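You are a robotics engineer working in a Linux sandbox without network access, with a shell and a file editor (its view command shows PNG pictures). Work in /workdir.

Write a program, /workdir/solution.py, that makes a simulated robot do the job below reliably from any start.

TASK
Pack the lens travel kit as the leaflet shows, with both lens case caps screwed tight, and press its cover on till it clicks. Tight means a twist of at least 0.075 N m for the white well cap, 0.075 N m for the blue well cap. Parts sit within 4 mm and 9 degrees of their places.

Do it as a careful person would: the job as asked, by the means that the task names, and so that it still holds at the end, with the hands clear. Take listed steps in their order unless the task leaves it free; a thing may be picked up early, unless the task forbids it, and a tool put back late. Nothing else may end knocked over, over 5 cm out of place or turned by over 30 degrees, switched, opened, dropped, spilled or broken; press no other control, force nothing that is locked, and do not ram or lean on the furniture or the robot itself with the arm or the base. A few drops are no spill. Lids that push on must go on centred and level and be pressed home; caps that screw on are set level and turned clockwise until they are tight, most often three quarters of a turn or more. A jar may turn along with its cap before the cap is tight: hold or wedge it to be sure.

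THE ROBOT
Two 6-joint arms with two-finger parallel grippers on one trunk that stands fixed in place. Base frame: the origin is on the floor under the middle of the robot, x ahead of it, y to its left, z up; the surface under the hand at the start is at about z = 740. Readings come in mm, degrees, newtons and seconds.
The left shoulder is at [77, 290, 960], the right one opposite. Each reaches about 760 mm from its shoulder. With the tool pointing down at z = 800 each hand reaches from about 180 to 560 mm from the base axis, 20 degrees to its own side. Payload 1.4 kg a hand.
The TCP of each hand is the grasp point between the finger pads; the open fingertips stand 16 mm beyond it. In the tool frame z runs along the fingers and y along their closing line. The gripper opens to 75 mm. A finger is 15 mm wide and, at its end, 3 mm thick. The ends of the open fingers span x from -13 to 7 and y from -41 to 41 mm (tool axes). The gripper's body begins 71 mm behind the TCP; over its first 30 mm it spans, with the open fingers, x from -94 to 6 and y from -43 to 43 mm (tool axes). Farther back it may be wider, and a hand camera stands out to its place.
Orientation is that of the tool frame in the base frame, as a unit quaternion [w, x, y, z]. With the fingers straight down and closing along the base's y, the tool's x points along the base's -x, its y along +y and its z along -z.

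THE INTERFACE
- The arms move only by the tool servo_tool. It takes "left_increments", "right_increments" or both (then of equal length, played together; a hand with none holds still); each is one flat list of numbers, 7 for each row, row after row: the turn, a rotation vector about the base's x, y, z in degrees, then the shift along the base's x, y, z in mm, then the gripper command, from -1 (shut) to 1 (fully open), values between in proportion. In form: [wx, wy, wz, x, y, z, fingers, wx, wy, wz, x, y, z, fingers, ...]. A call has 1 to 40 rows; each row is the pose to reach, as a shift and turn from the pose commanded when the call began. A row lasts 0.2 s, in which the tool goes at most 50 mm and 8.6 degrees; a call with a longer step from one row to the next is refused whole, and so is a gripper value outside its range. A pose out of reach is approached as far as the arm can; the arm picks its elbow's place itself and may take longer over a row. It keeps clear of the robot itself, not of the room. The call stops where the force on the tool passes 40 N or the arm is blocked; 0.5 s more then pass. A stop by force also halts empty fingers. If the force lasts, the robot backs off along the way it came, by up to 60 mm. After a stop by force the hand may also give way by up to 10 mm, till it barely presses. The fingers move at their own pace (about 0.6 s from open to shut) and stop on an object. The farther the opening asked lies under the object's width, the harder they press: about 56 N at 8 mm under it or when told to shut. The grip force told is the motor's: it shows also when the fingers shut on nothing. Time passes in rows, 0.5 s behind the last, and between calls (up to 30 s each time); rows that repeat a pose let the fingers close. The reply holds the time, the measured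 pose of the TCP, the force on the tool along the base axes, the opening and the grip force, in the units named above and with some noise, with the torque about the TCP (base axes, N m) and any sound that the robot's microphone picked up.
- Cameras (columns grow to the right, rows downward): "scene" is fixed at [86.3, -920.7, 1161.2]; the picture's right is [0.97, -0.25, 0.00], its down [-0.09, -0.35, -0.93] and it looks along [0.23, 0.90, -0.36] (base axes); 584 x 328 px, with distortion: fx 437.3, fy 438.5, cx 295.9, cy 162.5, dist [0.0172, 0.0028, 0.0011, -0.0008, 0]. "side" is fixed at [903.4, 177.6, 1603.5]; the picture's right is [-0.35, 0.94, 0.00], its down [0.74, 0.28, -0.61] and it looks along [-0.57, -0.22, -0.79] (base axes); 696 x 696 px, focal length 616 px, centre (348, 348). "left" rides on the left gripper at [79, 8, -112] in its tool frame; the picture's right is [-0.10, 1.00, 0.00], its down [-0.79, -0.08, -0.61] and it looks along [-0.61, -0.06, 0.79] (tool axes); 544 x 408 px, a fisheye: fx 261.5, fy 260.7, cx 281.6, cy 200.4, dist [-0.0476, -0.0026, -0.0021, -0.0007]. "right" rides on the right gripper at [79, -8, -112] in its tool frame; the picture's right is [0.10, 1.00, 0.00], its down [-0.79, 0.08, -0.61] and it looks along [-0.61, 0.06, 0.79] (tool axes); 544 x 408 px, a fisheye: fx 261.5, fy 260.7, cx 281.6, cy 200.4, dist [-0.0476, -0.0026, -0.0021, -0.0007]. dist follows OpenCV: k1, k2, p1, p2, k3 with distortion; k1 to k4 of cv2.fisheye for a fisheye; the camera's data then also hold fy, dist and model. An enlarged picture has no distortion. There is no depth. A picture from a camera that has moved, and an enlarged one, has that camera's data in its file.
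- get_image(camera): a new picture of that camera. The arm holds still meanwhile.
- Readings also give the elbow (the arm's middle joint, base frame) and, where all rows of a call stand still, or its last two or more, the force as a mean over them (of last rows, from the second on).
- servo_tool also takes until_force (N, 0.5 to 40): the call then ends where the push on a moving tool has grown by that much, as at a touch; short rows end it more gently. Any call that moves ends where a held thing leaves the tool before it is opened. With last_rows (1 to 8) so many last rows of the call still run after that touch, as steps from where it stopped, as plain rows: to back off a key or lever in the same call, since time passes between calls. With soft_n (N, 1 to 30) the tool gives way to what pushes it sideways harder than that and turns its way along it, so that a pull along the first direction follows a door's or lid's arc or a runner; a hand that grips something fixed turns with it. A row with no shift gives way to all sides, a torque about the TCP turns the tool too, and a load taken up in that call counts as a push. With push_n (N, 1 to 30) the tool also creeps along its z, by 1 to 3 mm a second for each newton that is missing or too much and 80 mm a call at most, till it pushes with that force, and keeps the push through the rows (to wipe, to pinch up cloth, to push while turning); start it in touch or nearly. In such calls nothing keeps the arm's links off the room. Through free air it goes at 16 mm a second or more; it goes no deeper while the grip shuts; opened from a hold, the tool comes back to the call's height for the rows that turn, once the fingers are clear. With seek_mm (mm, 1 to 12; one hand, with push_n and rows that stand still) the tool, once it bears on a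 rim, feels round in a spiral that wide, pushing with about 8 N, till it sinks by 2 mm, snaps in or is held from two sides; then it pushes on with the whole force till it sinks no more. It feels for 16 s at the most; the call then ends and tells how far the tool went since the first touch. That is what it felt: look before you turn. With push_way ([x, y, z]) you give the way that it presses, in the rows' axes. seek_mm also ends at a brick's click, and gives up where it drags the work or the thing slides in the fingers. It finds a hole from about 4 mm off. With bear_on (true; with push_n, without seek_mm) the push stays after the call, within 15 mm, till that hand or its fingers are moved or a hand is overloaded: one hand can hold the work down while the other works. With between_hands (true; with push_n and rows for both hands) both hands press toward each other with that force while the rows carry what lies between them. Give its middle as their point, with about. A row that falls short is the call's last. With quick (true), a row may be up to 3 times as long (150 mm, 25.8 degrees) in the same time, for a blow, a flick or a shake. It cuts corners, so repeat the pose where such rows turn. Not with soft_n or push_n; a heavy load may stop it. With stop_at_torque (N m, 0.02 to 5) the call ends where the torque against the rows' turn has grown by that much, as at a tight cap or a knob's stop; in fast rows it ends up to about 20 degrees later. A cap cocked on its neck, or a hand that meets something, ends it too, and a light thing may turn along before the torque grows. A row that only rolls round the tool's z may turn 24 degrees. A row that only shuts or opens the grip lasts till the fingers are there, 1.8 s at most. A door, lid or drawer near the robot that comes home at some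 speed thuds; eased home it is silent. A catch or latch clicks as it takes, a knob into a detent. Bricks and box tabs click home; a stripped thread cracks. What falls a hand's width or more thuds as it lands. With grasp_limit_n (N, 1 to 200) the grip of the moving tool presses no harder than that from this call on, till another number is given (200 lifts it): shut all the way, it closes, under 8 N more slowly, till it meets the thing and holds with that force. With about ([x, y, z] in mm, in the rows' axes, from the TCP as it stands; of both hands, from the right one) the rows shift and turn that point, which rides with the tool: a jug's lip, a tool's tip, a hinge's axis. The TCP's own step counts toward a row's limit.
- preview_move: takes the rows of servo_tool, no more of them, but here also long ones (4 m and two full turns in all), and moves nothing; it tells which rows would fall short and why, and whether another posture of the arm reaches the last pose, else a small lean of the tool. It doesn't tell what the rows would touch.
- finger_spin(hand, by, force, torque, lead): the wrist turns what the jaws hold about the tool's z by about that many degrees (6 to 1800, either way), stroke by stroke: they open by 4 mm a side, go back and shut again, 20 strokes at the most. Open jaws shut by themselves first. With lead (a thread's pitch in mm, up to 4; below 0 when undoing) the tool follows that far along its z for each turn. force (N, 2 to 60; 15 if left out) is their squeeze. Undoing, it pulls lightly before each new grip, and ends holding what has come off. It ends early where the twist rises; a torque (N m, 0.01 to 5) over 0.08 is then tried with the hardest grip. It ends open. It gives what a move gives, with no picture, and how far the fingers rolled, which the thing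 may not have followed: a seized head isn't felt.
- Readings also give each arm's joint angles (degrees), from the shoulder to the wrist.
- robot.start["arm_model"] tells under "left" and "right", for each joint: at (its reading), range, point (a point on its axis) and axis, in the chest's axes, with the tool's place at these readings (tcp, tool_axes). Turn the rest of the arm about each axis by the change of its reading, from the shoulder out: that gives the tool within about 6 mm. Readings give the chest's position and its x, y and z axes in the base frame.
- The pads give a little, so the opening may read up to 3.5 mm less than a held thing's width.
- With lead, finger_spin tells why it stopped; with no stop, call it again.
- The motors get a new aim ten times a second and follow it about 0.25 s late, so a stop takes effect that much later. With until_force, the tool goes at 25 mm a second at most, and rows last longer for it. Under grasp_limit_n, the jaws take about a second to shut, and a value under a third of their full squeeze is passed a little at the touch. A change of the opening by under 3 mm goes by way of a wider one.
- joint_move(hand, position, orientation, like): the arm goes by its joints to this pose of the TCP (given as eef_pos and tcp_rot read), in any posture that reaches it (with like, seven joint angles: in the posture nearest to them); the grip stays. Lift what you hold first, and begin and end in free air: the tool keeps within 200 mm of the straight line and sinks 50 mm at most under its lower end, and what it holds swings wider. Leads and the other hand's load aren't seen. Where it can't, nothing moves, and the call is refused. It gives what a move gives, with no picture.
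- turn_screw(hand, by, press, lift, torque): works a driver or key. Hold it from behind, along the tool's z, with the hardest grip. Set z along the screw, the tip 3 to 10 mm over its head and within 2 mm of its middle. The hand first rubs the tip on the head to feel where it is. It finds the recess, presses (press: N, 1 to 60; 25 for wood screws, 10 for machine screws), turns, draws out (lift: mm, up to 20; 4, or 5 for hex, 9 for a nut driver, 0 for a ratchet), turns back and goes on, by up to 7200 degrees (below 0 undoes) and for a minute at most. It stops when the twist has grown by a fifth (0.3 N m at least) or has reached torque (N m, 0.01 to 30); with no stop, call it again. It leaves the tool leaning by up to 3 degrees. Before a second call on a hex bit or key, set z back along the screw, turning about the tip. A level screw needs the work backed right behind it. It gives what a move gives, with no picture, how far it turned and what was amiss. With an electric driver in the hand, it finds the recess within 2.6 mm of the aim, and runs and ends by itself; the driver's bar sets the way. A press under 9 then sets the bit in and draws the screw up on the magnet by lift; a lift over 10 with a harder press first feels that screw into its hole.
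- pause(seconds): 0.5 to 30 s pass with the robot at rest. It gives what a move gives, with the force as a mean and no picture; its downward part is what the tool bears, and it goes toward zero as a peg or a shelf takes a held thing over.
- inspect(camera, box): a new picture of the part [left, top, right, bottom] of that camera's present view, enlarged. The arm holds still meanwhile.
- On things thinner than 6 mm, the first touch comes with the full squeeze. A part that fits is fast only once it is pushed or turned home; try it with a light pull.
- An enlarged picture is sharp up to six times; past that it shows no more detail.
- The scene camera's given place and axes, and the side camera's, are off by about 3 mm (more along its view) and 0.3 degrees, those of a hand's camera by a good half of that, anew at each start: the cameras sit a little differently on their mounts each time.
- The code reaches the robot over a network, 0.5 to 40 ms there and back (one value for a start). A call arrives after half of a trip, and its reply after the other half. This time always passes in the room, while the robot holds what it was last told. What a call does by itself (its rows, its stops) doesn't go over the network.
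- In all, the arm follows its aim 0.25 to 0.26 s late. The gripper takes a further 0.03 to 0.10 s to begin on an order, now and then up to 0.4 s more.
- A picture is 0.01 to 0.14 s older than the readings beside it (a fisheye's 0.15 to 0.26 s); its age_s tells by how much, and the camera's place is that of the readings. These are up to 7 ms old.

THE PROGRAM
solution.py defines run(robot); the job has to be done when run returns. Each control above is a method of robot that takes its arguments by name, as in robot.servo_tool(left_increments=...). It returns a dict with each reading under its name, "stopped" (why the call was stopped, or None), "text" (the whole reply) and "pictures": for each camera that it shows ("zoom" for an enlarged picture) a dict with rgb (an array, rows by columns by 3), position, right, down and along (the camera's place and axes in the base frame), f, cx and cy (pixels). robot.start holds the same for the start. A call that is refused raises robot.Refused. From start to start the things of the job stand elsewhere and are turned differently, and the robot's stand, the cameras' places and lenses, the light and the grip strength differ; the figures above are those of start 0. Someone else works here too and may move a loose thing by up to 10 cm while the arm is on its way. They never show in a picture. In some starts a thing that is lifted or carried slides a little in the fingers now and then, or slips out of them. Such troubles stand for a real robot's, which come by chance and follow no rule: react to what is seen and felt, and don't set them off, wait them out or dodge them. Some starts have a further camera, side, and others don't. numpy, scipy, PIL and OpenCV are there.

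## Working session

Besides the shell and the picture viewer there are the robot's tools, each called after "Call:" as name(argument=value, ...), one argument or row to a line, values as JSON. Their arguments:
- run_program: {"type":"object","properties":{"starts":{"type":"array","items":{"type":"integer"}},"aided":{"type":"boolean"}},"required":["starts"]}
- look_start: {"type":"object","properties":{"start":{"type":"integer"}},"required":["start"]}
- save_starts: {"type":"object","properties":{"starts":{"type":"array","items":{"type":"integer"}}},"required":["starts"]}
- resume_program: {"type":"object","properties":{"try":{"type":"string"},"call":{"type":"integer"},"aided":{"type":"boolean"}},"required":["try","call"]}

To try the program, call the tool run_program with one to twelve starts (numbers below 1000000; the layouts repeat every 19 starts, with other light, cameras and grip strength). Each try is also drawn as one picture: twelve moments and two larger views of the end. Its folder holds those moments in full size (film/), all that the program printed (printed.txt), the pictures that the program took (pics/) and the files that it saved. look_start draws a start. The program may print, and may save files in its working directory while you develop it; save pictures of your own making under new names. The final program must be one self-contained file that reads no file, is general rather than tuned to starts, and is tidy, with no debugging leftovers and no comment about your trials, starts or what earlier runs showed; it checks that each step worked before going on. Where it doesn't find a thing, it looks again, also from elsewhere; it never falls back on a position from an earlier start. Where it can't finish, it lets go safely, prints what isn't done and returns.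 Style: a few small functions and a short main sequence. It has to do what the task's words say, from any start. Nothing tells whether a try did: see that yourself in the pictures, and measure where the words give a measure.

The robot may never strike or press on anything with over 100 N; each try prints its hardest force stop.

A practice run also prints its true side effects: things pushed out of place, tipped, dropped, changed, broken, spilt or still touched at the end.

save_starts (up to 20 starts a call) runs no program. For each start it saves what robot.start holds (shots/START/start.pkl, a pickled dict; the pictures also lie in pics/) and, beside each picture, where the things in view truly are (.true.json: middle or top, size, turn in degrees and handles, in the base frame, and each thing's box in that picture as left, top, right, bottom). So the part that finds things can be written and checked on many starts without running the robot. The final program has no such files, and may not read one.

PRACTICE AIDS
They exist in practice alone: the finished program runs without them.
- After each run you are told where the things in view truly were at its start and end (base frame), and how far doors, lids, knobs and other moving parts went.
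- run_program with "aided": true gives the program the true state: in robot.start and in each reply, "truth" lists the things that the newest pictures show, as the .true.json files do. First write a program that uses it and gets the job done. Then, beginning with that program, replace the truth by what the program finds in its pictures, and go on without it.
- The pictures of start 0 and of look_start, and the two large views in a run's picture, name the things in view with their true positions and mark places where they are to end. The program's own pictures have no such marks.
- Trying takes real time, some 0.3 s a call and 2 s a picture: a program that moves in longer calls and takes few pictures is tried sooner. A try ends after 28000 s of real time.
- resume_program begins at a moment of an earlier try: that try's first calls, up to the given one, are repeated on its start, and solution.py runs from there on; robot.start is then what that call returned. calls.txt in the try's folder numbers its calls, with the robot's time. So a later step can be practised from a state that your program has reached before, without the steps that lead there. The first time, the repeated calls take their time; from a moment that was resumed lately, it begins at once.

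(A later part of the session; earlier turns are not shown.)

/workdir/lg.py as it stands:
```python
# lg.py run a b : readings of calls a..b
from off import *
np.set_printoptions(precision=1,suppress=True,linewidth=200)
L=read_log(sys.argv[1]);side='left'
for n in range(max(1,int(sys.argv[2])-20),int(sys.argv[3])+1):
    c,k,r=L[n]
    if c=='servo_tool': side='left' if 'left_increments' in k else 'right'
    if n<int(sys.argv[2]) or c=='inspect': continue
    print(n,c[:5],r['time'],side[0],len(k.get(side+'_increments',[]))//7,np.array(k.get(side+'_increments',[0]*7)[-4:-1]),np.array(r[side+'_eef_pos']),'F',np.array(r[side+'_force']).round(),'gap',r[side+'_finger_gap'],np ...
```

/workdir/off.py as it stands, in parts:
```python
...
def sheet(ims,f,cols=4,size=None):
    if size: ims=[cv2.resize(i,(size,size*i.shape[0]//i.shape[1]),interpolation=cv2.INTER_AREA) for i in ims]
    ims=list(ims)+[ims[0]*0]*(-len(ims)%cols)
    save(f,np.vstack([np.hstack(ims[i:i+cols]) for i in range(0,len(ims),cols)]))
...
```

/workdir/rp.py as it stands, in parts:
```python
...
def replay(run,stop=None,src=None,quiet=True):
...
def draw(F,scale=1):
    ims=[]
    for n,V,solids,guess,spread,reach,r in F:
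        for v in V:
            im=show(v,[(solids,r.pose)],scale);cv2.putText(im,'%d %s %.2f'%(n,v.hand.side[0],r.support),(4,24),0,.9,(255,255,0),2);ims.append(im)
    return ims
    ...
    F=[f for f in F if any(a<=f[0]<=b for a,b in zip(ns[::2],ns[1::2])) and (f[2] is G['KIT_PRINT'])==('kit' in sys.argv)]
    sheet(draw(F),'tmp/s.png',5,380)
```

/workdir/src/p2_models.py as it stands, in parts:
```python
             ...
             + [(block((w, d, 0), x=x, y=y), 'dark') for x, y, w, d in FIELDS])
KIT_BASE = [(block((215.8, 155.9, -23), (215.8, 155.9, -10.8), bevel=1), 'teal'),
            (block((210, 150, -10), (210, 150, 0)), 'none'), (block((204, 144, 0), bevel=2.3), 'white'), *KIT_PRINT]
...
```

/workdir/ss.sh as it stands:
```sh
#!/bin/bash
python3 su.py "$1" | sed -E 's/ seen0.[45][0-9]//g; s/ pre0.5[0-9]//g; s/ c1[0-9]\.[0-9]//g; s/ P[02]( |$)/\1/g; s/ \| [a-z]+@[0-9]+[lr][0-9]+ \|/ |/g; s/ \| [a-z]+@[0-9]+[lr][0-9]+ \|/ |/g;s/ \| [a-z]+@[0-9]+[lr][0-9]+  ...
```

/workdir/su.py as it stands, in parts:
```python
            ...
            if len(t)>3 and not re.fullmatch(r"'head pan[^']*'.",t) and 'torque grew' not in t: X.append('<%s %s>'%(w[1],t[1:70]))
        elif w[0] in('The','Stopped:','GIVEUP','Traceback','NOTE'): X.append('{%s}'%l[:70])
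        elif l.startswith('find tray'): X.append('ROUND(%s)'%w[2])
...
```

Call:
run_program(
  starts=[211,212,213,214,215,216,217,218,219,220,221,222],
)

```text
start 211: the program ran to its end; ended at 1135 s after 798 calls; force stops 0; side effects: none; picture: runs/040_start211/film.png
truly, at the start (base frame, mm): travel kit base middle [496.0, -59.0, 752.0], turned -81.0 degrees; blue lens blister middle [412.0, 347.0, 769.0], turned -93.0 degrees; purple lens blister middle [409.0, 303.0, 769.0], turned -93.0 degrees; purple lens blister middle [407.0, 259.0, 769.0], turned -93.0 degrees; blue lens blister middle [402.0, 171.0, 769.0], turned -93.0 degrees; purple lens blister middle [360.0, 349.0, 769.0], turned -93.0 degrees; blue lens blister middle [357.0, 306.0, 769.0], turned -93.0 degrees; blue lens blister middle [352.0, 218.0, 769.0], turned -93.0 degrees; purple lens blister middle [350.0, 174.0, 769.0], turned -93.0 degrees; sealed solution bottle middle [685.0, -292.0, 775.0], turned 96.0 degrees; sealed saline bottle middle [485.0, -544.0, 775.0], turned -62.0 degrees; sealed cleaner bottle middle [744.0, -383.0, 775.0], turned -134.0 degrees; sealed drops bottle middle [472.0, -262.0, 774.0], turned 147.0 degrees; tweezers tube middle [515.0, -333.0, 779.0], turned -90.0 degrees; lens wand middle [515.0, -398.0, 774.0], turned -90.0 degrees; pocket mirror middle [515.0, -253.0, 778.0], turned -90.0 degrees
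truly, at the end (base frame, mm): travel kit base middle [481.0, -58.0, 752.0], turned -79.0 degrees; blue lens blister middle [432.0, 12.0, 770.0], turned -79.0 degrees; purple lens blister middle [440.0, -35.0, 770.0], turned -80.0 degrees; purple lens blister middle [480.0, -28.0, 770.0], turned -79.0 degrees; blue lens blister middle [411.0, 9.0, 770.0], turned -79.0 degrees; purple lens blister middle [420.0, -39.0, 770.0], turned -79.0 degrees; blue lens blister middle [471.0, 20.0, 770.0], turned -80.0 degrees; blue lens blister middle [451.0, 16.0, 770.0], turned -79.0 degrees; purple lens blister middle [460.0, -31.0, 770.0], turned -80.0 degrees; sealed solution bottle middle [514.0, 28.0, 781.0], turned 153.0 degrees; sealed saline bottle middle [523.0, -17.0, 781.0], turned -6.0 degrees; sealed cleaner bottle middle [531.0, -61.0, 781.0], turned -108.0 degrees; sealed drops bottle middle [538.0, -101.0, 776.0], turned 97.0 degrees; tweezers tube middle [548.0, -133.0, 779.0], turned -63.0 degrees; lens wand middle [512.0, -140.0, 774.0], turned 115.0 degrees; pocket mirror middle [505.0, -96.0, 778.0], turned -78.0 degrees





























































































































































































































































































































































































































































































































































































































































































































































































































































































































































































































































































































































































































































































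









































































































































































































































































































































































































































































































































































































































































































































































































































































































































































































































































































































































































































































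calls 798 real 2164 cpu 162

start 212: the program ran to its end; ended at 1259 s after 846 calls; force stops 0; side effects: none; picture: runs/040_start212/film.png
truly, at the start (base frame, mm): travel kit base middle [404.0, -36.0, 752.0], turned -93.0 degrees; blue lens blister middle [362.0, 315.0, 769.0], turned -90.0 degrees; purple lens blister middle [361.0, 271.0, 769.0], turned -90.0 degrees; purple lens blister middle [361.0, 227.0, 769.0], turned -90.0 degrees; blue lens blister middle [361.0, 139.0, 769.0], turned -90.0 degrees; purple lens blister middle [310.0, 315.0, 769.0], turned -90.0 degrees; blue lens blister middle [309.0, 271.0, 769.0], turned -90.0 degrees; blue lens blister middle [309.0, 183.0, 769.0], turned -90.0 degrees; purple lens blister middle [309.0, 139.0, 769.0], turned -90.0 degrees; sealed solution bottle middle [320.0, -487.0, 775.0], turned -58.0 degrees; sealed saline bottle middle [240.0, -156.0, 775.0], turned 7.0 degrees; sealed cleaner bottle middle [480.0, -459.0, 775.0], turned -87.0 degrees; sealed drops bottle middle [548.0, -15.0, 770.0], turned 19.0 degrees; tweezers tube middle [465.0, -333.0, 779.0], turned -90.0 degrees; lens wand middle [465.0, -398.0, 774.0], turned -90.0 degrees; pocket mirror middle [465.0, -253.0, 778.0], turned -90.0 degrees
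truly, at the end (base frame, mm): travel kit base middle [393.0, -36.0, 752.0], turned -92.0 degrees; blue lens blister middle [400.0, 42.0, 770.0], turned -92.0 degrees; purple lens blister middle [378.0, -5.0, 770.0], turned -92.0 degrees; purple lens blister middle [398.0, -5.0, 770.0], turned -92.0 degrees; blue lens blister middle [380.0, 43.0, 770.0], turned -92.0 degrees; purple lens blister middle [358.0, -4.0, 770.0], turned -92.0 degrees; blue lens blister middle [340.0, 45.0, 770.0], turned -92.0 degrees; blue lens blister middle [360.0, 44.0, 770.0], turned -92.0 degrees; purple lens blister middle [338.0, -4.0, 770.0], turned -92.0 degrees; sealed solution bottle middle [443.0, 41.0, 781.0], turned -58.0 degrees; sealed saline bottle middle [443.0, -4.0, 781.0], turned -100.0 degrees; sealed cleaner bottle middle [441.0, -50.0, 781.0], turned -28.0 degrees; sealed drops bottle middle [439.0, -89.0, 776.0], turned 77.0 degrees; tweezers tube middle [442.0, -123.0, 779.0], turned 133.0 degrees; lens wand middle [407.0, -122.0, 774.0], turned 103.0 degrees; pocket mirror middle [408.0, -78.0, 778.0], turned -92.0 degrees

































































































































































































































































































































































































































































































































































































































































































































































































































































































































































































































































































































































































































































































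





































































































































































































































































































































































































































































































































































































































































































































































































































































































































































































































































































































































































































































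calls 846 real 2387 cpu 229

start 213: the program ran to its end; ended at 1239 s after 825 calls; force stops 0; side effects: none; picture: runs/040_start213/film.png
truly, at the start (base frame, mm): travel kit base middle [428.0, 110.0, 752.0], turned 23.0 degrees; blue lens blister middle [395.0, 452.0, 769.0], turned -87.0 degrees; purple lens blister middle [397.0, 408.0, 769.0], turned -87.0 degrees; purple lens blister middle [400.0, 364.0, 769.0], turned -87.0 degrees; blue lens blister middle [404.0, 276.0, 769.0], turned -87.0 degrees; purple lens blister middle [343.0, 449.0, 769.0], turned -87.0 degrees; blue lens blister middle [345.0, 405.0, 769.0], turned -87.0 degrees; blue lens blister middle [350.0, 318.0, 769.0], turned -87.0 degrees; purple lens blister middle [352.0, 274.0, 769.0], turned -87.0 degrees; sealed solution bottle middle [404.0, -55.0, 775.0], turned 56.0 degrees; sealed saline bottle middle [605.0, -175.0, 779.0], turned -105.0 degrees; sealed cleaner bottle middle [391.0, -304.0, 779.0], turned -38.0 degrees; sealed drops bottle middle [517.0, -360.0, 770.0], turned 97.0 degrees; tweezers tube middle [515.0, -233.0, 779.0], turned -90.0 degrees; lens wand middle [515.0, -298.0, 774.0], turned -90.0 degrees; pocket mirror middle [515.0, -153.0, 778.0], turned -90.0 degrees
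truly, at the end (base frame, mm): travel kit base middle [425.0, 107.0, 752.0], turned 24.0 degrees; blue lens blister middle [377.0, 24.0, 770.0], turned 23.0 degrees; purple lens blister middle [412.0, 62.0, 770.0], turned 24.0 degrees; purple lens blister middle [421.0, 43.0, 770.0], turned 24.0 degrees; blue lens blister middle [361.0, 61.0, 770.0], turned 24.0 degrees; purple lens blister middle [397.0, 98.0, 770.0], turned 24.0 degrees; blue lens blister middle [368.0, 42.0, 770.0], turned 23.0 degrees; blue lens blister middle [352.0, 79.0, 770.0], turned 24.0 degrees; purple lens blister middle [404.0, 80.0, 770.0], turned 23.0 degrees; sealed solution bottle middle [334.0, 119.0, 781.0], turned 19.0 degrees; sealed saline bottle middle [376.0, 138.0, 781.0], turned -36.0 degrees; sealed cleaner bottle middle [417.0, 156.0, 781.0], turned -60.0 degrees; sealed drops bottle middle [453.0, 172.0, 776.0], turned 90.0 degrees; tweezers tube middle [483.0, 189.0, 779.0], turned -97.0 degrees; lens wand middle [498.0, 157.0, 774.0], turned -7.0 degrees; pocket mirror middle [458.0, 138.0, 778.0], turned 24.0 degrees














































































































































































































































































































































































































































































































































































































































































































































































































































































































































































































































































































































































































































































































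
























































































































































































































































































































































































































































































































































































































































































































































































































































































































































































































































































































































































































































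calls 825 real 2254 cpu 175

start 214: the program ran to its end; ended at 1456 s after 971 calls; force stops 0; side effects: none; picture: runs/040_start214/film.png
truly, at the start (base frame, mm): travel kit base middle [353.0, -58.0, 752.0], turned 6.0 degrees; blue lens blister middle [307.0, 300.0, 769.0], turned -93.0 degrees; purple lens blister middle [305.0, 256.0, 769.0], turned -93.0 degrees; purple lens blister middle [302.0, 212.0, 769.0], turned -93.0 degrees; blue lens blister middle [298.0, 124.0, 769.0], turned -93.0 degrees; purple lens blister middle [255.0, 303.0, 769.0], turned -93.0 degrees; blue lens blister middle [253.0, 259.0, 769.0], turned -93.0 degrees; blue lens blister middle [248.0, 171.0, 769.0], turned -93.0 degrees; purple lens blister middle [246.0, 127.0, 769.0], turned -93.0 degrees; sealed solution bottle middle [232.0, -303.0, 779.0], turned -49.0 degrees; sealed saline bottle middle [252.0, -192.0, 775.0], turned 86.0 degrees; sealed cleaner bottle middle [643.0, -499.0, 775.0], turned 108.0 degrees; sealed drops bottle middle [584.0, -398.0, 770.0], turned 73.0 degrees; tweezers tube middle [415.0, -383.0, 779.0], turned -90.0 degrees; lens wand middle [415.0, -448.0, 774.0], turned -90.0 degrees; pocket mirror middle [415.0, -303.0, 778.0], turned -90.0 degrees
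truly, at the end (base frame, mm): travel kit base middle [357.0, -51.0, 752.0], turned 5.0 degrees; blue lens blister middle [284.0, -115.0, 770.0], turned 5.0 degrees; purple lens blister middle [330.0, -90.0, 770.0], turned 4.0 degrees; purple lens blister middle [329.0, -70.0, 770.0], turned 5.0 degrees; blue lens blister middle [279.0, -55.0, 770.0], turned 5.0 degrees; purple lens blister middle [331.0, -110.0, 770.0], turned 5.0 degrees; blue lens blister middle [281.0, -75.0, 770.0], turned 5.0 degrees; blue lens blister middle [282.0, -95.0, 770.0], turned 5.0 degrees; purple lens blister middle [326.0, -50.0, 770.0], turned 5.0 degrees; sealed solution bottle middle [275.0, -11.0, 781.0], turned -89.0 degrees; sealed saline bottle middle [319.0, -7.0, 781.0], turned 31.0 degrees; sealed cleaner bottle middle [365.0, -2.0, 781.0], turned -127.0 degrees; sealed drops bottle middle [404.0, 1.0, 776.0], turned -176.0 degrees; tweezers tube middle [437.0, 9.0, 779.0], turned -25.0 degrees; lens wand middle [441.0, -28.0, 774.0], turned -26.0 degrees; pocket mirror middle [397.0, -32.0, 778.0], turned 5.0 degrees
















































































































































































































































































































































































































































































































































































































































































































































































































































































































































































































































































































































































































































































































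






















































































































































































































































































































































































































































































































































































































































































































































































































































































































































































































































































































































































































































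calls 971 real 2614 cpu 206

start 215: the program ran to its end; ended at 2077 s after 1453 calls; force stops 0; side effects: none; picture: runs/040_start215/film.png
truly, at the start (base frame, mm): travel kit base middle [365.0, 96.0, 752.0], turned 167.0 degrees; blue lens blister middle [363.0, 435.0, 769.0], turned -90.0 degrees; purple lens blister middle [363.0, 391.0, 769.0], turned -90.0 degrees; purple lens blister middle [363.0, 347.0, 769.0], turned -90.0 degrees; blue lens blister middle [363.0, 259.0, 769.0], turned -90.0 degrees; purple lens blister middle [311.0, 435.0, 769.0], turned -90.0 degrees; blue lens blister middle [311.0, 391.0, 769.0], turned -90.0 degrees; blue lens blister middle [311.0, 303.0, 769.0], turned -90.0 degrees; purple lens blister middle [311.0, 259.0, 769.0], turned -90.0 degrees; sealed solution bottle middle [432.0, -304.0, 779.0], turned 89.0 degrees; sealed saline bottle middle [540.0, -181.0, 779.0], turned -131.0 degrees; sealed cleaner bottle middle [586.0, -394.0, 775.0], turned -17.0 degrees; sealed drops bottle middle [322.0, -356.0, 770.0], turned 57.0 degrees; tweezers tube middle [465.0, -233.0, 779.0], turned -90.0 degrees; lens wand middle [465.0, -298.0, 774.0], turned -90.0 degrees; pocket mirror middle [465.0, -153.0, 778.0], turned -90.0 degrees
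truly, at the end (base frame, mm): travel kit base middle [364.0, 98.0, 752.0], turned 168.0 degrees; blue lens blister middle [443.0, 98.0, 770.0], turned 168.0 degrees; purple lens blister middle [404.0, 147.0, 770.0], turned 168.0 degrees; purple lens blister middle [396.0, 108.0, 770.0], turned 168.0 degrees; blue lens blister middle [451.0, 137.0, 770.0], turned 168.0 degrees; purple lens blister middle [392.0, 89.0, 770.0], turned 168.0 degrees; blue lens blister middle [439.0, 78.0, 770.0], turned 168.0 degrees; blue lens blister middle [447.0, 117.0, 770.0], turned 168.0 degrees; purple lens blister middle [400.0, 127.0, 770.0], turned 167.0 degrees; sealed solution bottle middle [430.0, 35.0, 781.0], turned -45.0 degrees; sealed saline bottle middle [386.0, 44.0, 781.0], turned -159.0 degrees; sealed cleaner bottle middle [341.0, 53.0, 781.0], turned 90.0 degrees; sealed drops bottle middle [303.0, 62.0, 776.0], turned -121.0 degrees; tweezers tube middle [269.0, 65.0, 779.0], turned 136.0 degrees; lens wand middle [276.0, 100.0, 774.0], turned 63.0 degrees; pocket mirror middle [320.0, 91.0, 778.0], turned 168.0 degrees



































































































































































































































































































































































































































































































































































































































































































































































































































































































































































































































































































































































































































































































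


































































































































































































































































































































































































































































































































































































































































































































































































































































































































































































































































































































































































































































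calls 1453 real 3459 cpu 276

start 216: the program ran to its end; ended at 1218 s after 804 calls; force stops 0; side effects: none; picture: runs/040_start216/film.png
truly, at the start (base frame, mm): travel kit base middle [414.0, 144.0, 752.0], turned -107.0 degrees; blue lens blister middle [343.0, 502.0, 769.0], turned -89.0 degrees; purple lens blister middle [343.0, 458.0, 769.0], turned -89.0 degrees; purple lens blister middle [344.0, 414.0, 769.0], turned -89.0 degrees; blue lens blister middle [346.0, 326.0, 769.0], turned -89.0 degrees; purple lens blister middle [291.0, 502.0, 769.0], turned -89.0 degrees; blue lens blister middle [291.0, 458.0, 769.0], turned -89.0 degrees; blue lens blister middle [293.0, 370.0, 769.0], turned -89.0 degrees; purple lens blister middle [294.0, 326.0, 769.0], turned -89.0 degrees; sealed solution bottle middle [413.0, -321.0, 775.0], turned 141.0 degrees; sealed saline bottle middle [270.0, 39.0, 775.0], turned 85.0 degrees; sealed cleaner bottle middle [352.0, -16.0, 775.0], turned 174.0 degrees; sealed drops bottle middle [281.0, -264.0, 774.0], turned -46.0 degrees; tweezers tube middle [465.0, -183.0, 779.0], turned -90.0 degrees; lens wand middle [465.0, -248.0, 774.0], turned -90.0 degrees; pocket mirror middle [465.0, -103.0, 778.0], turned -90.0 degrees
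truly, at the end (base frame, mm): travel kit base middle [407.0, 143.0, 752.0], turned -106.0 degrees; blue lens blister middle [432.0, 217.0, 770.0], turned -106.0 degrees; purple lens blister middle [419.0, 172.0, 770.0], turned -106.0 degrees; purple lens blister middle [399.0, 177.0, 770.0], turned -106.0 degrees; blue lens blister middle [394.0, 229.0, 770.0], turned -106.0 degrees; purple lens blister middle [380.0, 182.0, 770.0], turned -106.0 degrees; blue lens blister middle [375.0, 233.0, 770.0], turned -106.0 degrees; blue lens blister middle [413.0, 223.0, 770.0], turned -106.0 degrees; purple lens blister middle [361.0, 188.0, 770.0], turned -106.0 degrees; sealed solution bottle middle [475.0, 206.0, 781.0], turned -100.0 degrees; sealed saline bottle middle [461.0, 162.0, 781.0], turned -67.0 degrees; sealed cleaner bottle middle [449.0, 118.0, 781.0], turned 38.0 degrees; sealed drops bottle middle [439.0, 80.0, 776.0], turned -77.0 degrees; tweezers tube middle [432.0, 46.0, 779.0], turned -16.0 degrees; lens wand middle [398.0, 56.0, 774.0], turned -92.0 degrees; pocket mirror middle [411.0, 99.0, 778.0], turned -106.0 degrees



















































































































































































































































































































































































































































































































































































































































































































































































































































































































































































































































































































































































































































































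



















































































































































































































































































































































































































































































































































































































































































































































































































































































































































































































































































































































































































































































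calls 804 real 2242 cpu 193

start 217: the program ran to its end; ended at 1332 s after 853 calls; force stops 0; side effects: none; picture: runs/040_start217/film.png
truly, at the start (base frame, mm): travel kit base middle [353.0, -40.0, 752.0], turned 62.0 degrees; blue lens blister middle [300.0, 355.0, 769.0], turned -91.0 degrees; purple lens blister middle [300.0, 311.0, 769.0], turned -91.0 degrees; purple lens blister middle [299.0, 267.0, 769.0], turned -91.0 degrees; blue lens blister middle [299.0, 179.0, 769.0], turned -91.0 degrees; purple lens blister middle [248.0, 355.0, 769.0], turned -91.0 degrees; blue lens blister middle [248.0, 311.0, 769.0], turned -91.0 degrees; blue lens blister middle [247.0, 223.0, 769.0], turned -91.0 degrees; purple lens blister middle [247.0, 179.0, 769.0], turned -91.0 degrees; sealed solution bottle middle [606.0, -443.0, 775.0], turned -70.0 degrees; sealed saline bottle middle [189.0, -393.0, 775.0], turned -149.0 degrees; sealed cleaner bottle middle [639.0, -291.0, 775.0], turned 151.0 degrees; sealed drops bottle middle [503.0, -118.0, 770.0], turned 154.0 degrees; tweezers tube middle [415.0, -333.0, 779.0], turned -90.0 degrees; lens wand middle [415.0, -398.0, 774.0], turned -90.0 degrees; pocket mirror middle [415.0, -253.0, 778.0], turned -90.0 degrees
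truly, at the end (base frame, mm): travel kit base middle [346.0, -33.0, 752.0], turned 59.0 degrees; blue lens blister middle [303.0, -98.0, 770.0], turned 59.0 degrees; purple lens blister middle [345.0, -67.0, 770.0], turned 59.0 degrees; purple lens blister middle [362.0, -77.0, 770.0], turned 59.0 degrees; blue lens blister middle [354.0, -129.0, 770.0], turned 59.0 degrees; purple lens blister middle [327.0, -57.0, 770.0], turned 60.0 degrees; blue lens blister middle [337.0, -118.0, 770.0], turned 59.0 degrees; blue lens blister middle [320.0, -108.0, 770.0], turned 59.0 degrees; purple lens blister middle [378.0, -87.0, 770.0], turned 59.0 degrees; sealed solution bottle middle [264.0, -76.0, 781.0], turned 79.0 degrees; sealed saline bottle middle [287.0, -36.0, 781.0], turned -179.0 degrees; sealed cleaner bottle middle [310.0, 1.0, 781.0], turned -74.0 degrees; sealed drops bottle middle [330.0, 36.0, 776.0], turned -102.0 degrees; tweezers tube middle [345.0, 67.0, 779.0], turned 149.0 degrees; lens wand middle [376.0, 49.0, 774.0], turned 45.0 degrees; pocket mirror middle [353.0, 11.0, 778.0], turned 60.0 degrees






































































































































































































































































































































































































































































































































































































































































































































































































































































































































































































































































































































































































































































































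
































































































































































































































































































































































































































































































































































































































































































































































































































































































































































































































































































































































































































































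calls 853 real 2415 cpu 225

start 218: the program ran to its end; ended at 1353 s after 869 calls; force stops 0; side effects: none; picture: runs/040_start218/film.png
truly, at the start (base frame, mm): travel kit base middle [474.0, -55.0, 752.0], turned -168.0 degrees; blue lens blister middle [400.0, 304.0, 769.0], turned -92.0 degrees; purple lens blister middle [398.0, 260.0, 769.0], turned -92.0 degrees; purple lens blister middle [397.0, 216.0, 769.0], turned -92.0 degrees; blue lens blister middle [394.0, 128.0, 769.0], turned -92.0 degrees; purple lens blister middle [348.0, 306.0, 769.0], turned -92.0 degrees; blue lens blister middle [346.0, 262.0, 769.0], turned -92.0 degrees; blue lens blister middle [343.0, 174.0, 769.0], turned -92.0 degrees; purple lens blister middle [342.0, 130.0, 769.0], turned -92.0 degrees; sealed solution bottle middle [594.0, -522.0, 775.0], turned 53.0 degrees; sealed saline bottle middle [312.0, -20.0, 775.0], turned 87.0 degrees; sealed cleaner bottle middle [738.0, -477.0, 775.0], turned 109.0 degrees; sealed drops bottle middle [488.0, -203.0, 770.0], turned 101.0 degrees; tweezers tube middle [515.0, -383.0, 779.0], turned -90.0 degrees; lens wand middle [515.0, -448.0, 774.0], turned -90.0 degrees; pocket mirror middle [515.0, -303.0, 778.0], turned -90.0 degrees
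truly, at the end (base frame, mm): travel kit base middle [472.0, -53.0, 752.0], turned -168.0 degrees; blue lens blister middle [545.0, -21.0, 770.0], turned -168.0 degrees; purple lens blister middle [495.0, -12.0, 770.0], turned -169.0 degrees; purple lens blister middle [489.0, 8.0, 770.0], turned -168.0 degrees; blue lens blister middle [550.0, -42.0, 770.0], turned -168.0 degrees; purple lens blister middle [499.0, -32.0, 770.0], turned -168.0 degrees; blue lens blister middle [542.0, -2.0, 770.0], turned -168.0 degrees; blue lens blister middle [537.0, 18.0, 770.0], turned -168.0 degrees; purple lens blister middle [502.0, -50.0, 770.0], turned -168.0 degrees; sealed solution bottle middle [558.0, -84.0, 781.0], turned 95.0 degrees; sealed saline bottle middle [514.0, -93.0, 781.0], turned -96.0 degrees; sealed cleaner bottle middle [470.0, -102.0, 781.0], turned -164.0 degrees; sealed drops bottle middle [430.0, -111.0, 776.0], turned 113.0 degrees; tweezers tube middle [398.0, -121.0, 779.0], turned -33.0 degrees; lens wand middle [391.0, -86.0, 774.0], turned 177.0 degrees; pocket mirror middle [434.0, -79.0, 778.0], turned -168.0 degrees
















































































































































































































































































































































































































































































































































































































































































































































































































































































































































































































































































































































































































































































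






















































































































































































































































































































































































































































































































































































































































































































































































































































































































































































































































































































































































































































































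calls 869 real 2484 cpu 290

start 219: the program ran to its end; ended at 1372 s after 891 calls; force stops 0; side effects: none; picture: runs/040_start219/film.png
truly, at the start (base frame, mm): travel kit base middle [540.0, 28.0, 752.0], turned -97.0 degrees; blue lens blister middle [459.0, 388.0, 769.0], turned -91.0 degrees; purple lens blister middle [458.0, 344.0, 769.0], turned -91.0 degrees; purple lens blister middle [458.0, 300.0, 769.0], turned -91.0 degrees; blue lens blister middle [457.0, 212.0, 769.0], turned -91.0 degrees; purple lens blister middle [407.0, 389.0, 769.0], turned -91.0 degrees; blue lens blister middle [406.0, 345.0, 769.0], turned -91.0 degrees; blue lens blister middle [405.0, 257.0, 769.0], turned -91.0 degrees; purple lens blister middle [405.0, 213.0, 769.0], turned -91.0 degrees; sealed solution bottle middle [388.0, -327.0, 779.0], turned -70.0 degrees; sealed saline bottle middle [400.0, -461.0, 775.0], turned 124.0 degrees; sealed cleaner bottle middle [810.0, -287.0, 775.0], turned 73.0 degrees; sealed drops bottle middle [470.0, -353.0, 774.0], turned 83.0 degrees; tweezers tube middle [565.0, -283.0, 779.0], turned -90.0 degrees; lens wand middle [565.0, -348.0, 774.0], turned -90.0 degrees; pocket mirror middle [565.0, -203.0, 778.0], turned -90.0 degrees
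truly, at the end (base frame, mm): travel kit base middle [525.0, 29.0, 752.0], turned -96.0 degrees; blue lens blister middle [518.0, 108.0, 770.0], turned -96.0 degrees; purple lens blister middle [512.0, 61.0, 770.0], turned -97.0 degrees; purple lens blister middle [493.0, 64.0, 770.0], turned -97.0 degrees; blue lens blister middle [538.0, 106.0, 770.0], turned -96.0 degrees; purple lens blister middle [533.0, 58.0, 770.0], turned -96.0 degrees; blue lens blister middle [498.0, 111.0, 770.0], turned -97.0 degrees; blue lens blister middle [479.0, 113.0, 770.0], turned -96.0 degrees; purple lens blister middle [472.0, 66.0, 770.0], turned -97.0 degrees; sealed solution bottle middle [582.0, 102.0, 781.0], turned 44.0 degrees; sealed saline bottle middle [577.0, 57.0, 781.0], turned -107.0 degrees; sealed cleaner bottle middle [571.0, 12.0, 781.0], turned 168.0 degrees; sealed drops bottle middle [567.0, -27.0, 776.0], turned 31.0 degrees; tweezers tube middle [567.0, -62.0, 779.0], turned -65.0 degrees; lens wand middle [532.0, -58.0, 774.0], turned -66.0 degrees; pocket mirror middle [536.0, -14.0, 778.0], turned -96.0 degrees

































































































































































































































































































































































































































































































































































































































































































































































































































































































































































































































































































































































































































































































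





































































































































































































































































































































































































































































































































































































































































































































































































































































































































































































































































































































































































































































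calls 891 real 2473 cpu 206

start 220: the program ran to its end; ended at 1287 s after 813 calls; force stops 0; side effects: none; picture: runs/040_start220/film.png
truly, at the start (base frame, mm): travel kit base middle [388.0, 41.0, 752.0], turned 103.0 degrees; blue lens blister middle [307.0, 426.0, 769.0], turned -89.0 degrees; purple lens blister middle [308.0, 382.0, 769.0], turned -89.0 degrees; purple lens blister middle [309.0, 338.0, 769.0], turned -89.0 degrees; blue lens blister middle [311.0, 250.0, 769.0], turned -89.0 degrees; purple lens blister middle [255.0, 425.0, 769.0], turned -89.0 degrees; blue lens blister middle [256.0, 381.0, 769.0], turned -89.0 degrees; blue lens blister middle [258.0, 293.0, 769.0], turned -89.0 degrees; purple lens blister middle [259.0, 249.0, 769.0], turned -89.0 degrees; sealed solution bottle middle [623.0, -217.0, 775.0], turned -49.0 degrees; sealed saline bottle middle [464.0, -408.0, 775.0], turned -164.0 degrees; sealed cleaner bottle middle [329.0, -131.0, 779.0], turned 26.0 degrees; sealed drops bottle middle [313.0, -286.0, 774.0], turned 44.0 degrees; tweezers tube middle [415.0, -233.0, 779.0], turned -90.0 degrees; lens wand middle [415.0, -298.0, 774.0], turned -90.0 degrees; pocket mirror middle [415.0, -153.0, 778.0], turned -90.0 degrees
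truly, at the end (base frame, mm): travel kit base middle [384.0, 40.0, 752.0], turned 102.0 degrees; blue lens blister middle [416.0, -33.0, 770.0], turned 102.0 degrees; purple lens blister middle [406.0, 15.0, 770.0], turned 102.0 degrees; purple lens blister middle [425.0, 19.0, 770.0], turned 103.0 degrees; blue lens blister middle [436.0, -28.0, 770.0], turned 103.0 degrees; purple lens blister middle [386.0, 10.0, 770.0], turned 102.0 degrees; blue lens blister middle [397.0, -37.0, 770.0], turned 102.0 degrees; blue lens blister middle [456.0, -25.0, 770.0], turned 102.0 degrees; purple lens blister middle [446.0, 22.0, 770.0], turned 102.0 degrees; sealed solution bottle middle [353.0, -47.0, 781.0], turned 53.0 degrees; sealed saline bottle middle [344.0, -3.0, 781.0], turned -77.0 degrees; sealed cleaner bottle middle [334.0, 41.0, 781.0], turned 38.0 degrees; sealed drops bottle middle [326.0, 81.0, 776.0], turned -124.0 degrees; tweezers tube middle [315.0, 113.0, 779.0], turned 132.0 degrees; lens wand middle [350.0, 121.0, 774.0], turned -63.0 degrees; pocket mirror middle [359.0, 77.0, 778.0], turned 102.0 degrees



































































































































































































































































































































































































































































































































































































































































































































































































































































































































































































































































































































































































































































































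



































































































































































































































































































































































































































































































































































































































































































































































































































































































































































































































































































































































































































































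calls 813 real 2294 cpu 188

start 221: the program ran to its end; ended at 1178 s after 816 calls; force stops 0; side effects: none; picture: runs/040_start221/film.png
truly, at the start (base frame, mm): travel kit base middle [526.0, -25.0, 752.0], turned -119.0 degrees; blue lens blister middle [449.0, 343.0, 769.0], turned -86.0 degrees; purple lens blister middle [451.0, 299.0, 769.0], turned -86.0 degrees; purple lens blister middle [454.0, 255.0, 769.0], turned -86.0 degrees; blue lens blister middle [460.0, 168.0, 769.0], turned -86.0 degrees; purple lens blister middle [397.0, 340.0, 769.0], turned -86.0 degrees; blue lens blister middle [399.0, 296.0, 769.0], turned -86.0 degrees; blue lens blister middle [405.0, 208.0, 769.0], turned -86.0 degrees; purple lens blister middle [408.0, 164.0, 769.0], turned -86.0 degrees; sealed solution bottle middle [483.0, -257.0, 779.0], turned 41.0 degrees; sealed saline bottle middle [666.0, -309.0, 779.0], turned -163.0 degrees; sealed cleaner bottle middle [467.0, -362.0, 779.0], turned 41.0 degrees; sealed drops bottle middle [635.0, -189.0, 770.0], turned -80.0 degrees; tweezers tube middle [565.0, -333.0, 779.0], turned -90.0 degrees; lens wand middle [565.0, -398.0, 774.0], turned -90.0 degrees; pocket mirror middle [565.0, -253.0, 778.0], turned -90.0 degrees
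truly, at the end (base frame, mm): travel kit base middle [516.0, -21.0, 752.0], turned -119.0 degrees; blue lens blister middle [557.0, 46.0, 770.0], turned -118.0 degrees; purple lens blister middle [499.0, 23.0, 770.0], turned -118.0 degrees; purple lens blister middle [516.0, 14.0, 770.0], turned -119.0 degrees; blue lens blister middle [539.0, 55.0, 770.0], turned -118.0 degrees; purple lens blister middle [481.0, 32.0, 770.0], turned -119.0 degrees; blue lens blister middle [504.0, 74.0, 770.0], turned -119.0 degrees; blue lens blister middle [522.0, 65.0, 770.0], turned -118.0 degrees; purple lens blister middle [535.0, 4.0, 770.0], turned -119.0 degrees; sealed solution bottle middle [596.0, 25.0, 781.0], turned 12.0 degrees; sealed saline bottle middle [574.0, -14.0, 781.0], turned -131.0 degrees; sealed cleaner bottle middle [552.0, -54.0, 781.0], turned 12.0 degrees; sealed drops bottle middle [534.0, -89.0, 776.0], turned -33.0 degrees; tweezers tube middle [520.0, -121.0, 779.0], turned -72.0 degrees; lens wand middle [489.0, -103.0, 774.0], turned -28.0 degrees; pocket mirror middle [511.0, -65.0, 778.0], turned -119.0 degrees
























































































































































































































































































































































































































































































































































































































































































































































































































































































































































































































































































































































































































































































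














































































































































































































































































































































































































































































































































































































































































































































































































































































































































































































































































































































































































































































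calls 816 real 2189 cpu 156

start 222: the program ran to its end; ended at 1315 s after 884 calls; force stops 0; side effects: none; picture: runs/040_start222/film.png
truly, at the start (base frame, mm): travel kit base middle [540.0, -18.0, 752.0], turned 168.0 degrees; blue lens blister middle [463.0, 335.0, 769.0], turned -90.0 degrees; purple lens blister middle [463.0, 291.0, 769.0], turned -90.0 degrees; purple lens blister middle [463.0, 247.0, 769.0], turned -90.0 degrees; blue lens blister middle [463.0, 159.0, 769.0], turned -90.0 degrees; purple lens blister middle [411.0, 335.0, 769.0], turned -90.0 degrees; blue lens blister middle [411.0, 291.0, 769.0], turned -90.0 degrees; blue lens blister middle [411.0, 203.0, 769.0], turned -90.0 degrees; purple lens blister middle [411.0, 159.0, 769.0], turned -90.0 degrees; sealed solution bottle middle [601.0, -318.0, 779.0], turned 38.0 degrees; sealed saline bottle middle [422.0, -341.0, 779.0], turned -55.0 degrees; sealed cleaner bottle middle [727.0, -350.0, 775.0], turned 53.0 degrees; sealed drops bottle middle [430.0, -154.0, 770.0], turned -66.0 degrees; tweezers tube middle [538.0, -351.0, 779.0], turned -88.0 degrees; lens wand middle [540.0, -416.0, 774.0], turned -88.0 degrees; pocket mirror middle [535.0, -271.0, 778.0], turned -88.0 degrees
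truly, at the end (base frame, mm): travel kit base middle [540.0, -19.0, 752.0], turned 167.0 degrees; blue lens blister middle [630.0, 18.0, 770.0], turned 166.0 degrees; purple lens blister middle [574.0, -10.0, 770.0], turned 167.0 degrees; purple lens blister middle [583.0, 29.0, 770.0], turned 167.0 degrees; blue lens blister middle [621.0, -22.0, 770.0], turned 167.0 degrees; purple lens blister middle [578.0, 10.0, 770.0], turned 166.0 degrees; blue lens blister middle [625.0, -2.0, 770.0], turned 166.0 degrees; blue lens blister middle [616.0, -41.0, 770.0], turned 166.0 degrees; purple lens blister middle [569.0, -30.0, 770.0], turned 167.0 degrees; sealed solution bottle middle [606.0, -83.0, 781.0], turned 55.0 degrees; sealed saline bottle middle [562.0, -73.0, 781.0], turned 37.0 degrees; sealed cleaner bottle middle [518.0, -62.0, 781.0], turned 131.0 degrees; sealed drops bottle middle [478.0, -54.0, 776.0], turned -169.0 degrees; tweezers tube middle [444.0, -50.0, 779.0], turned -41.0 degrees; lens wand middle [453.0, -15.0, 774.0], turned -41.0 degrees; pocket mirror middle [496.0, -25.0, 778.0], turned 167.0 degrees






























































































































































































































































































































































































































































































































































































































































































































































































































































































































































































































































































































































































































































































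








































































































































































































































































































































































































































































































































































































































































































































































































































































































































































































































































































































































































































































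calls 884 real 2336 cpu 200
```

```bash
cd /workdir && sed -i "s/('The','Stopped:'/('The','Trouble','Stopped:'/" su.py; ./ss.sh '040*'
```

```text
040_start211 ROUND(0.89) | whic@116r45 r0:179 r1:92T r1:1T | bluc@188r0 r1:197 r1:74T r0:0T | cleb@694r50 kr! kr! kr! kl! | cov@762l30 kr! <788 heard: snap']> {DONE}
040_start212 ROUND(0.93) | whic@107r5 pre0.22 {Trouble with the white cap: lost sight of the white cap.} ROUND(0.93) | whic@158r25 r1:182 r1:89T r0:-0T | bluc@227r5 r6:187 r5:84T r5:0T | cov@794l15 P4 <833 heard: snap']> {DONE}
040_start213 ROUND(0.80) | whic@117r40 l1:187 l1:84T l0:1T | bluc@203r35 l6:197 l5:73T l5:1T | cov@790l0 <815 heard: snap']> {DONE}
040_start214 ROUND(0.82) | whic@107r20 P17 {NOTE slid 0.85 [11.  3. -1. -0.  3. -6.]} r1:187 r2:186 r0:186 r1:73T r0:-0T | bluc@308r15 r1:187 r1:83T r1:-0T | cov@884l10 <896 row 8 (left hand): the held thing left the tool; the commanded pose i> {Trouble with the cover: the left arm was stopped: stopped in row 8 (le} ROUND(0.96) | cov@936l10 <959 heard: snap']> {DONE}
040_start215 ROUND(0.75) | whic@113r10 l0:182 l0:88T l1:-0T | bluc@195r35 l1:197 l1:74T l0:-0T | cov@761l0 P32 {NOTE slid 0.73 [ 6. -5. -0.  1. 10.  3.]} kl! kl! {Trouble with the cover: it would not go in.} ROUND(0.88) ROUND(0.95) ROUND(0.91) {Trouble with the cover: cannot find the cover.} ROUND(0.89) ROUND(0.93) ROUND(0.90) {Trouble with the cover: cannot find the cover.} ROUND(0.89) ROUND(0.93) ROUND(0.89) {Trouble with the cover: cannot find the cover.} ROUND(0.89) ROUND(0.95) ROUND(0.90) {Trouble with the cover: cannot find the cover.} {Stopped: the cover could not be packed. Not done: cover}
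040_start216 ROUND(0.86) | whic@107r20 l0:197 l1:73T l1:-0T | bluc@191r25 r6:197 r4:76T r5:-0T | cov@768l0 <792 heard: snap']> {DONE}
040_start217 ROUND(0.85) | whic@110r5 r1:196 r1:74T r0:1T | bluc@180r20 pre0.00 {Trouble with the blue cap: lost sight of the blue cap.} ROUND(0.85) | bluc@234r15 P3 r5:187 r5:83T r5:0T | cov@818l5 <842 heard: snap']> {DONE}
040_start218 ROUND(0.90) | whic@111r10 r5:185 r6:86T r6:0T | bluc@184r5 r5:196 r5:75T r5:-1T | wip@550r65 c51.7 HOP | wip@556r65 c50.8 HOP ROUND(0.84) | cov@835l40 kr! <857 heard: snap']> {DONE}
040_start219 ROUND(0.92) | whic@112r25 l10:184 l10:87T l10:1T | bluc@202r25 r15:197 r15:75T r10:0T | swe@564r0 c40 ROUND(0.96) | cleb@785r65 c22.9 | cleb@791r65 c21.7 | cov@854l25 <878 heard: snap']> {DONE}
040_start220 ROUND(0.76) | whic@119r20 l1:197 l1:73T l1:1T | bluc@196r30 l1:197 l1:72T l0:1T | cov@772l0 <801 heard: snap']> {DONE}
040_start221 ROUND(0.91) | whic@114r50 r10:187 r4:84T r5:-0T | bluc@190r5 r1:197 r1:74T r0:1T | cov@779l30 <804 heard: snap']> {DONE}
040_start222 ROUND(0.93) | lenc@78r25 HOP | lenc@84r25 HOP ROUND(0.85) | whic@176l25 l25:144 l26:126T l26:1T | bluc@249l10 l4:197 l4:74T l5:0T | cov@838l65 c34.4 | cov@846l68 c36.9 seen0.38 kl! kl! kl! <874 heard: snap']> {DONE}
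```

```bash
cd /workdir; awk '/^== cover/,/TROUBLE/' runs/040_start215/printed.txt | grep -vE "rest|kit " | cut -c1-130 | sed 's/  */ /g' | head -48
```

```text
== cover 761 left cost 0.0 width 16 tilt 0 z 92 [487.73 342.21 743.89] 
 pre 1.00 1.00 [-0.07 0.15 -0.26 2.24 -1.84 -2.59] z 741.3
 pre 1.00 1.00 [-0.15 0.14 0.01 -0.14 0.44 -0.06] z 741.2
 settle [-0.7 1.49 -0.35] e 81
 gap 15.6 58.7
 seen 0.56 [50] [ 0.98 3.81 0.03 0.21 -0.05 0.65]
 seen 0.50 [47, 62] [-0.55 -1.91 -0.01 1.54 -0.42 2.25]
NOTE slid 0.73 [ 6. -5. -0. 1. 10. 3.]
 peck [0 0] [0. 0.] [ 1.3 -0.36 -0.03 -1.02 3.71 14.25]
 peck [0 0] [ 0.51 -1.85] [ 0.59 -0.2 0.14 0.43 0.78 14.85]
 seen 0.77 [57, 67] [ 0.03 0.67 0. -1.37 -0.06 -0.51]
 peck [0 0] [-0.74 0.42] [ 0.43 -0.31 -0.06 -0.29 0.61 15.59]
 peck [0 0] [-0.96 0.33] [ 0.29 -0.09 -0.04 -1.67 0.49 15.61]
 seen 0.79 [54, 69] [-0.11 0.13 -0. -0.18 -0.04 0.22]
 peck [0 0] [ 0.36 -1.15] [ 0.31 0.06 0.19 -0.03 0.99 15.65]
 peck [0 0] [ 0.55 -2.22] [ 0.43 0.07 0.28 0.24 0.89 15.14]
 seen 0.79 [55, 66] [-0. 0.4 -0.01 -0.47 -0.11 -0.11]
 peck [0 0] [0.64 1.32] [-0.05 0.01 0.06 -0.18 0.25 15.6 ]
 peck [0 0] [1.06 1.86] [-0.28 -0.12 0.17 0.9 0.87 16.02]
 seen 0.72 [54, 67] [-0.12 0.04 -0. -0.06 -0.04 0.44]
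 peck [0 0] [-1.59 -0.61] [ 0.51 -0.25 0.2 -0.92 1.49 14.64]
 peck [0 0] [-1.92 -1.66] [ 0.26 -0.06 -0.03 -2.15 0.31 14.56]
 seen 0.80 [55, 69] [ 0.01 0.73 -0. -1.11 0.04 -0.26]
 peck [0 0] [ 1.76 -0.71] [ 0.18 0.24 0.02 0.07 -0.48 14.63]
 peck [0 0] [ 2.61 -0.83] [ 0.31 0.14 0.05 1.09 0.34 14.53]
 seen 0.76 [53, 67] [-0.11 -0.01 -0.01 0.08 -0.15 0.07]
 peck [0 0] [-0.88 1.89] [ 0.14 0. 0.14 -1.19 2.17 14.74]
 peck [0 0] [-0.73 1.74] [ 0.36 0.13 0.14 -1.17 3.08 14.36]
 seen 0.76 [53, 68] [-0.02 0.27 -0.01 -0.25 -0.11 -0.25]
 peck [0 0] [-0.69 -2.14] [ 0.25 0.06 0.06 -1.1 0.16 14.28]
 peck [0 0] [-0.49 -3.29] [ 0.25 0.06 0.17 -1.27 -0.86 14.17]
 seen 0.80 [53, 68] [-0.09 0.08 -0.01 -0.3 -0.08 0.17]
 peck [0 0] [2.1 1.17] [ 0.04 -0.07 0.04 1.27 0.89 14.72]
 peck [0 0] [2.52 1.31] [ 0.15 -0.07 -0.12 1.57 1.68 14.93]
 seen 0.79 [54, 66] [-0.01 0.35 -0. -0.36 -0.07 -0.18]
 peck [0 0] [-2.48 0.61] [ 0.23 -0.14 -0.12 -1.89 1.37 13.84]
 peck [0 0] [-2.77 0.24] [ 0.35 -0.12 -0. -2.72 0.7 13.63]
 seen 0.77 [54, 68] [-0.02 0.37 -0. -0.52 0. 0.11]
 peck [0 0] [ 1.47 -2.25] [ 0.49 0.27 0.23 -0.34 -1.1 13.74]
 peck [0 0] [ 2.37 -2.83] [ 0.5 0.15 0.25 0.96 -0.75 13.74]
 seen 0.83 [54, 68] [-0.03 0.36 -0.01 -0.68 -0.01 0.08]
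 peck [0 0] [0.49 2.78] [-0.28 0.05 0.1 -0.96 0.99 14.71]
 peck [0 0] [1.21 3.67] [-0.19 0.18 0.1 -0.16 1.73 14.84]
 seen 0.78 [54, 67] [-0.06 0.31 -0.01 -0.48 -0. 0.21]
 peck [0 0] [-2.35 -1.77] [ 0.61 -0.25 0.1 -1.65 0.87 13.95]
 peck [0 0] [-2.7 -3.1] [ 0.59 -0.13 0.32 -2.37 1.02 13.87]
 seen 0.79 [54, 68] [-0.11 0.02 -0.01 0.2 -0.12 0.01]
 peck [0 0] [ 3.05 -0.32] [ 0.28 0.15 0.02 0.47 0.47 13.32]
```

View /workdir/runs/040_start215/film.png

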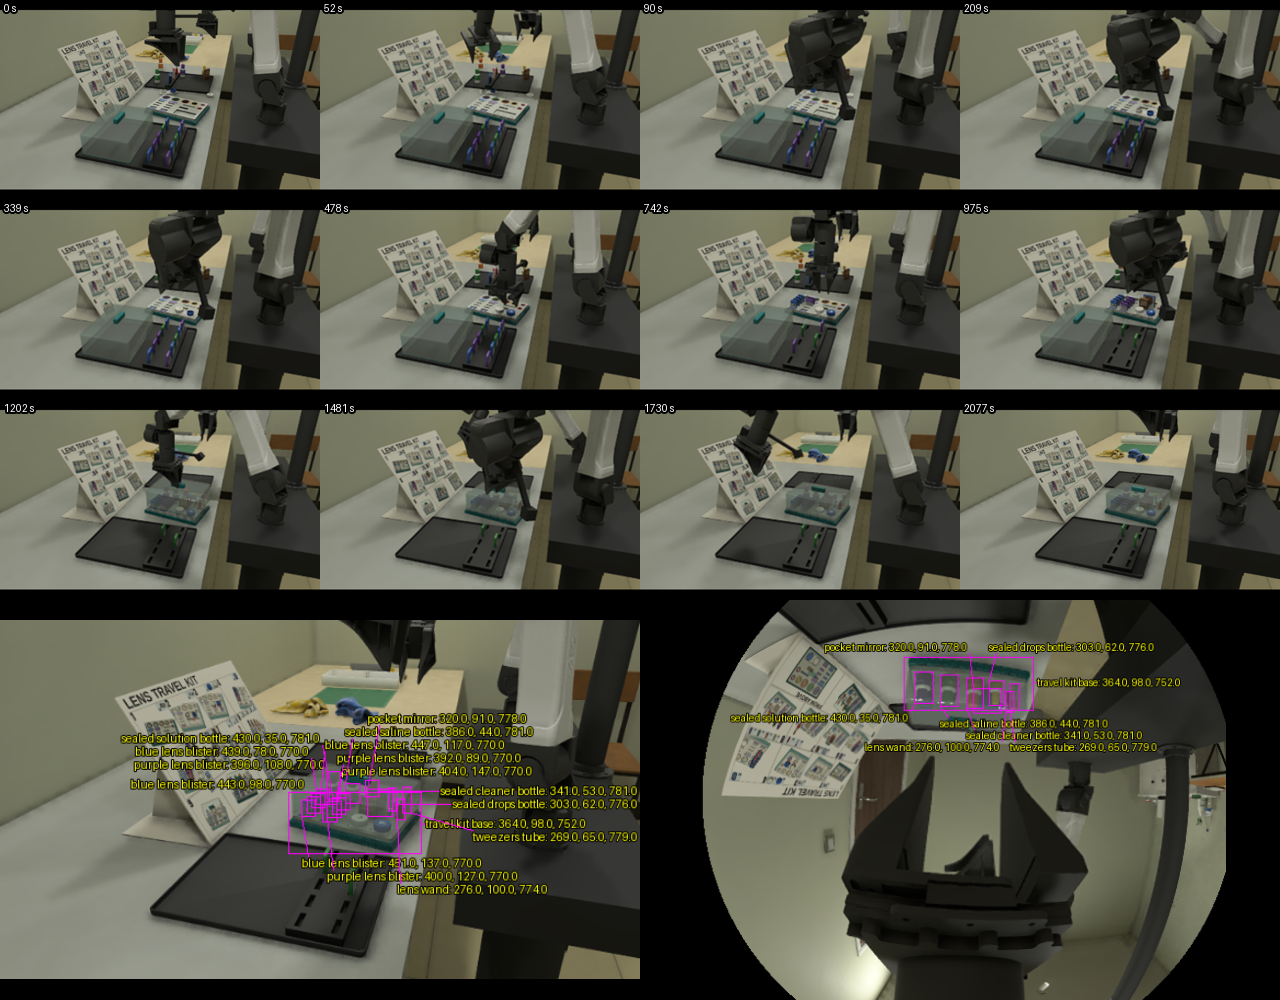

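```bash
cd /workdir && python3 lg.py 040_start215 766 795 | cut -c1-120; cat > q.py <<'E'
from rp import *
G,F=replay('040_start215',795)
F=[f for f in F if 770<=f[0]<=795 and f[2] is not G['KIT_BASE']]
out={}
for f in F:
    if f[0] not in out or f[-1].count>out[f[0]][-1].count: out[f[0]]=f
print(out.keys())
sheet(draw(list(out.values()),2),'tmp/s.png',3,520)
E
python3 q.py
```

```text
767 servo 1178.3 l 3 [  3.1  -2.2 -31.7] [492.4 346.4 876.4] F [0. 0. 1.] gap 34.0   
768 pause 1179.4 l 0 [0 0 0] [492.3 346.6 876.5] F [-0. -0.  0.] gap 34.0   
770 servo 1181.6 l 8 [ -0.3   1.1 -45.3] [492.4 347.3 831.4] F [1. 0. 0.] gap 34.0   
771 servo 1182.7 l 2 [0. 0. 0.] [492.8 347.5 830.6] F [-2. -1. -0.] gap 15.6   
772 servo 1184.1 l 4 [ 1.2 -0.7 26.1] [490.  346.1 843.6] F [-0. -1. -4.] gap 15.6   
773 servo 1188.6 l 20 [-130.8 -256.4   89. ] [363.2  91.4 939.5] F [-8.  5. -4.] gap 15.6   
774 pause 1189.6 l 0 [0 0 0] [363.7  91.3 939.7] F [-2.  1. -2.] gap 15.6   
777 servo 1191.4 l 5 [ -7.1   1.5 -27.6] [354.2  93.6 909.4] F [-4.  3. -2.] gap 15.6   
778 servo 1193.2 l 6 [ -0.3  -0.8 -52.1] [354.2  92.  862.5] F [ 3. -2. -2.] gap 15.6   
779 pause 1194.2 l 0 [0 0 0] [354.3  92.4 862.4] F [ 1. -0. -2.] gap 15.6   
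784 servo 1198.2 l 14 [  6.5   3.4 -26.3] [362.4  94.8 856.2] F [ 4. -2. 12.] gap 15.6   
785 servo 1199.5 l 4 [ 1.  -0.8 20.8] [361.8  94.4 857.6] F [ 2. -0. -1.] gap 15.6   
786 servo 1201.1 l 5 [ 0.9 -2.3  3. ] [363.8  93.2 860.3] F [ 3. -3. -1.] gap 15.6   
787 pause 1202.1 l 0 [0 0 0] [363.5  93.  859.9] F [-2.  0. -2.] gap 15.6   
788 servo 1204.9 l 11 [ -1.6   1.3 -23.8] [363.4  92.3 856.8] F [ 5. -3. 12.] gap 15.6   
789 servo 1206.2 l 4 [ 1.6 -1.8 20.8] [363.3  91.8 858.1] F [ 1. -1.  0.] gap 15.6   
790 servo 1207.8 l 5 [-0.3 -0.1  3. ] [363.2  91.6 859.5] F [-4.  3. -1.] gap 15.6   
791 pause 1208.8 l 0 [0 0 0] [363.5  92.6 859.8] F [-0.  0. -1.] gap 15.6   
end: Done()
dict_keys([776, 783, 795])
```

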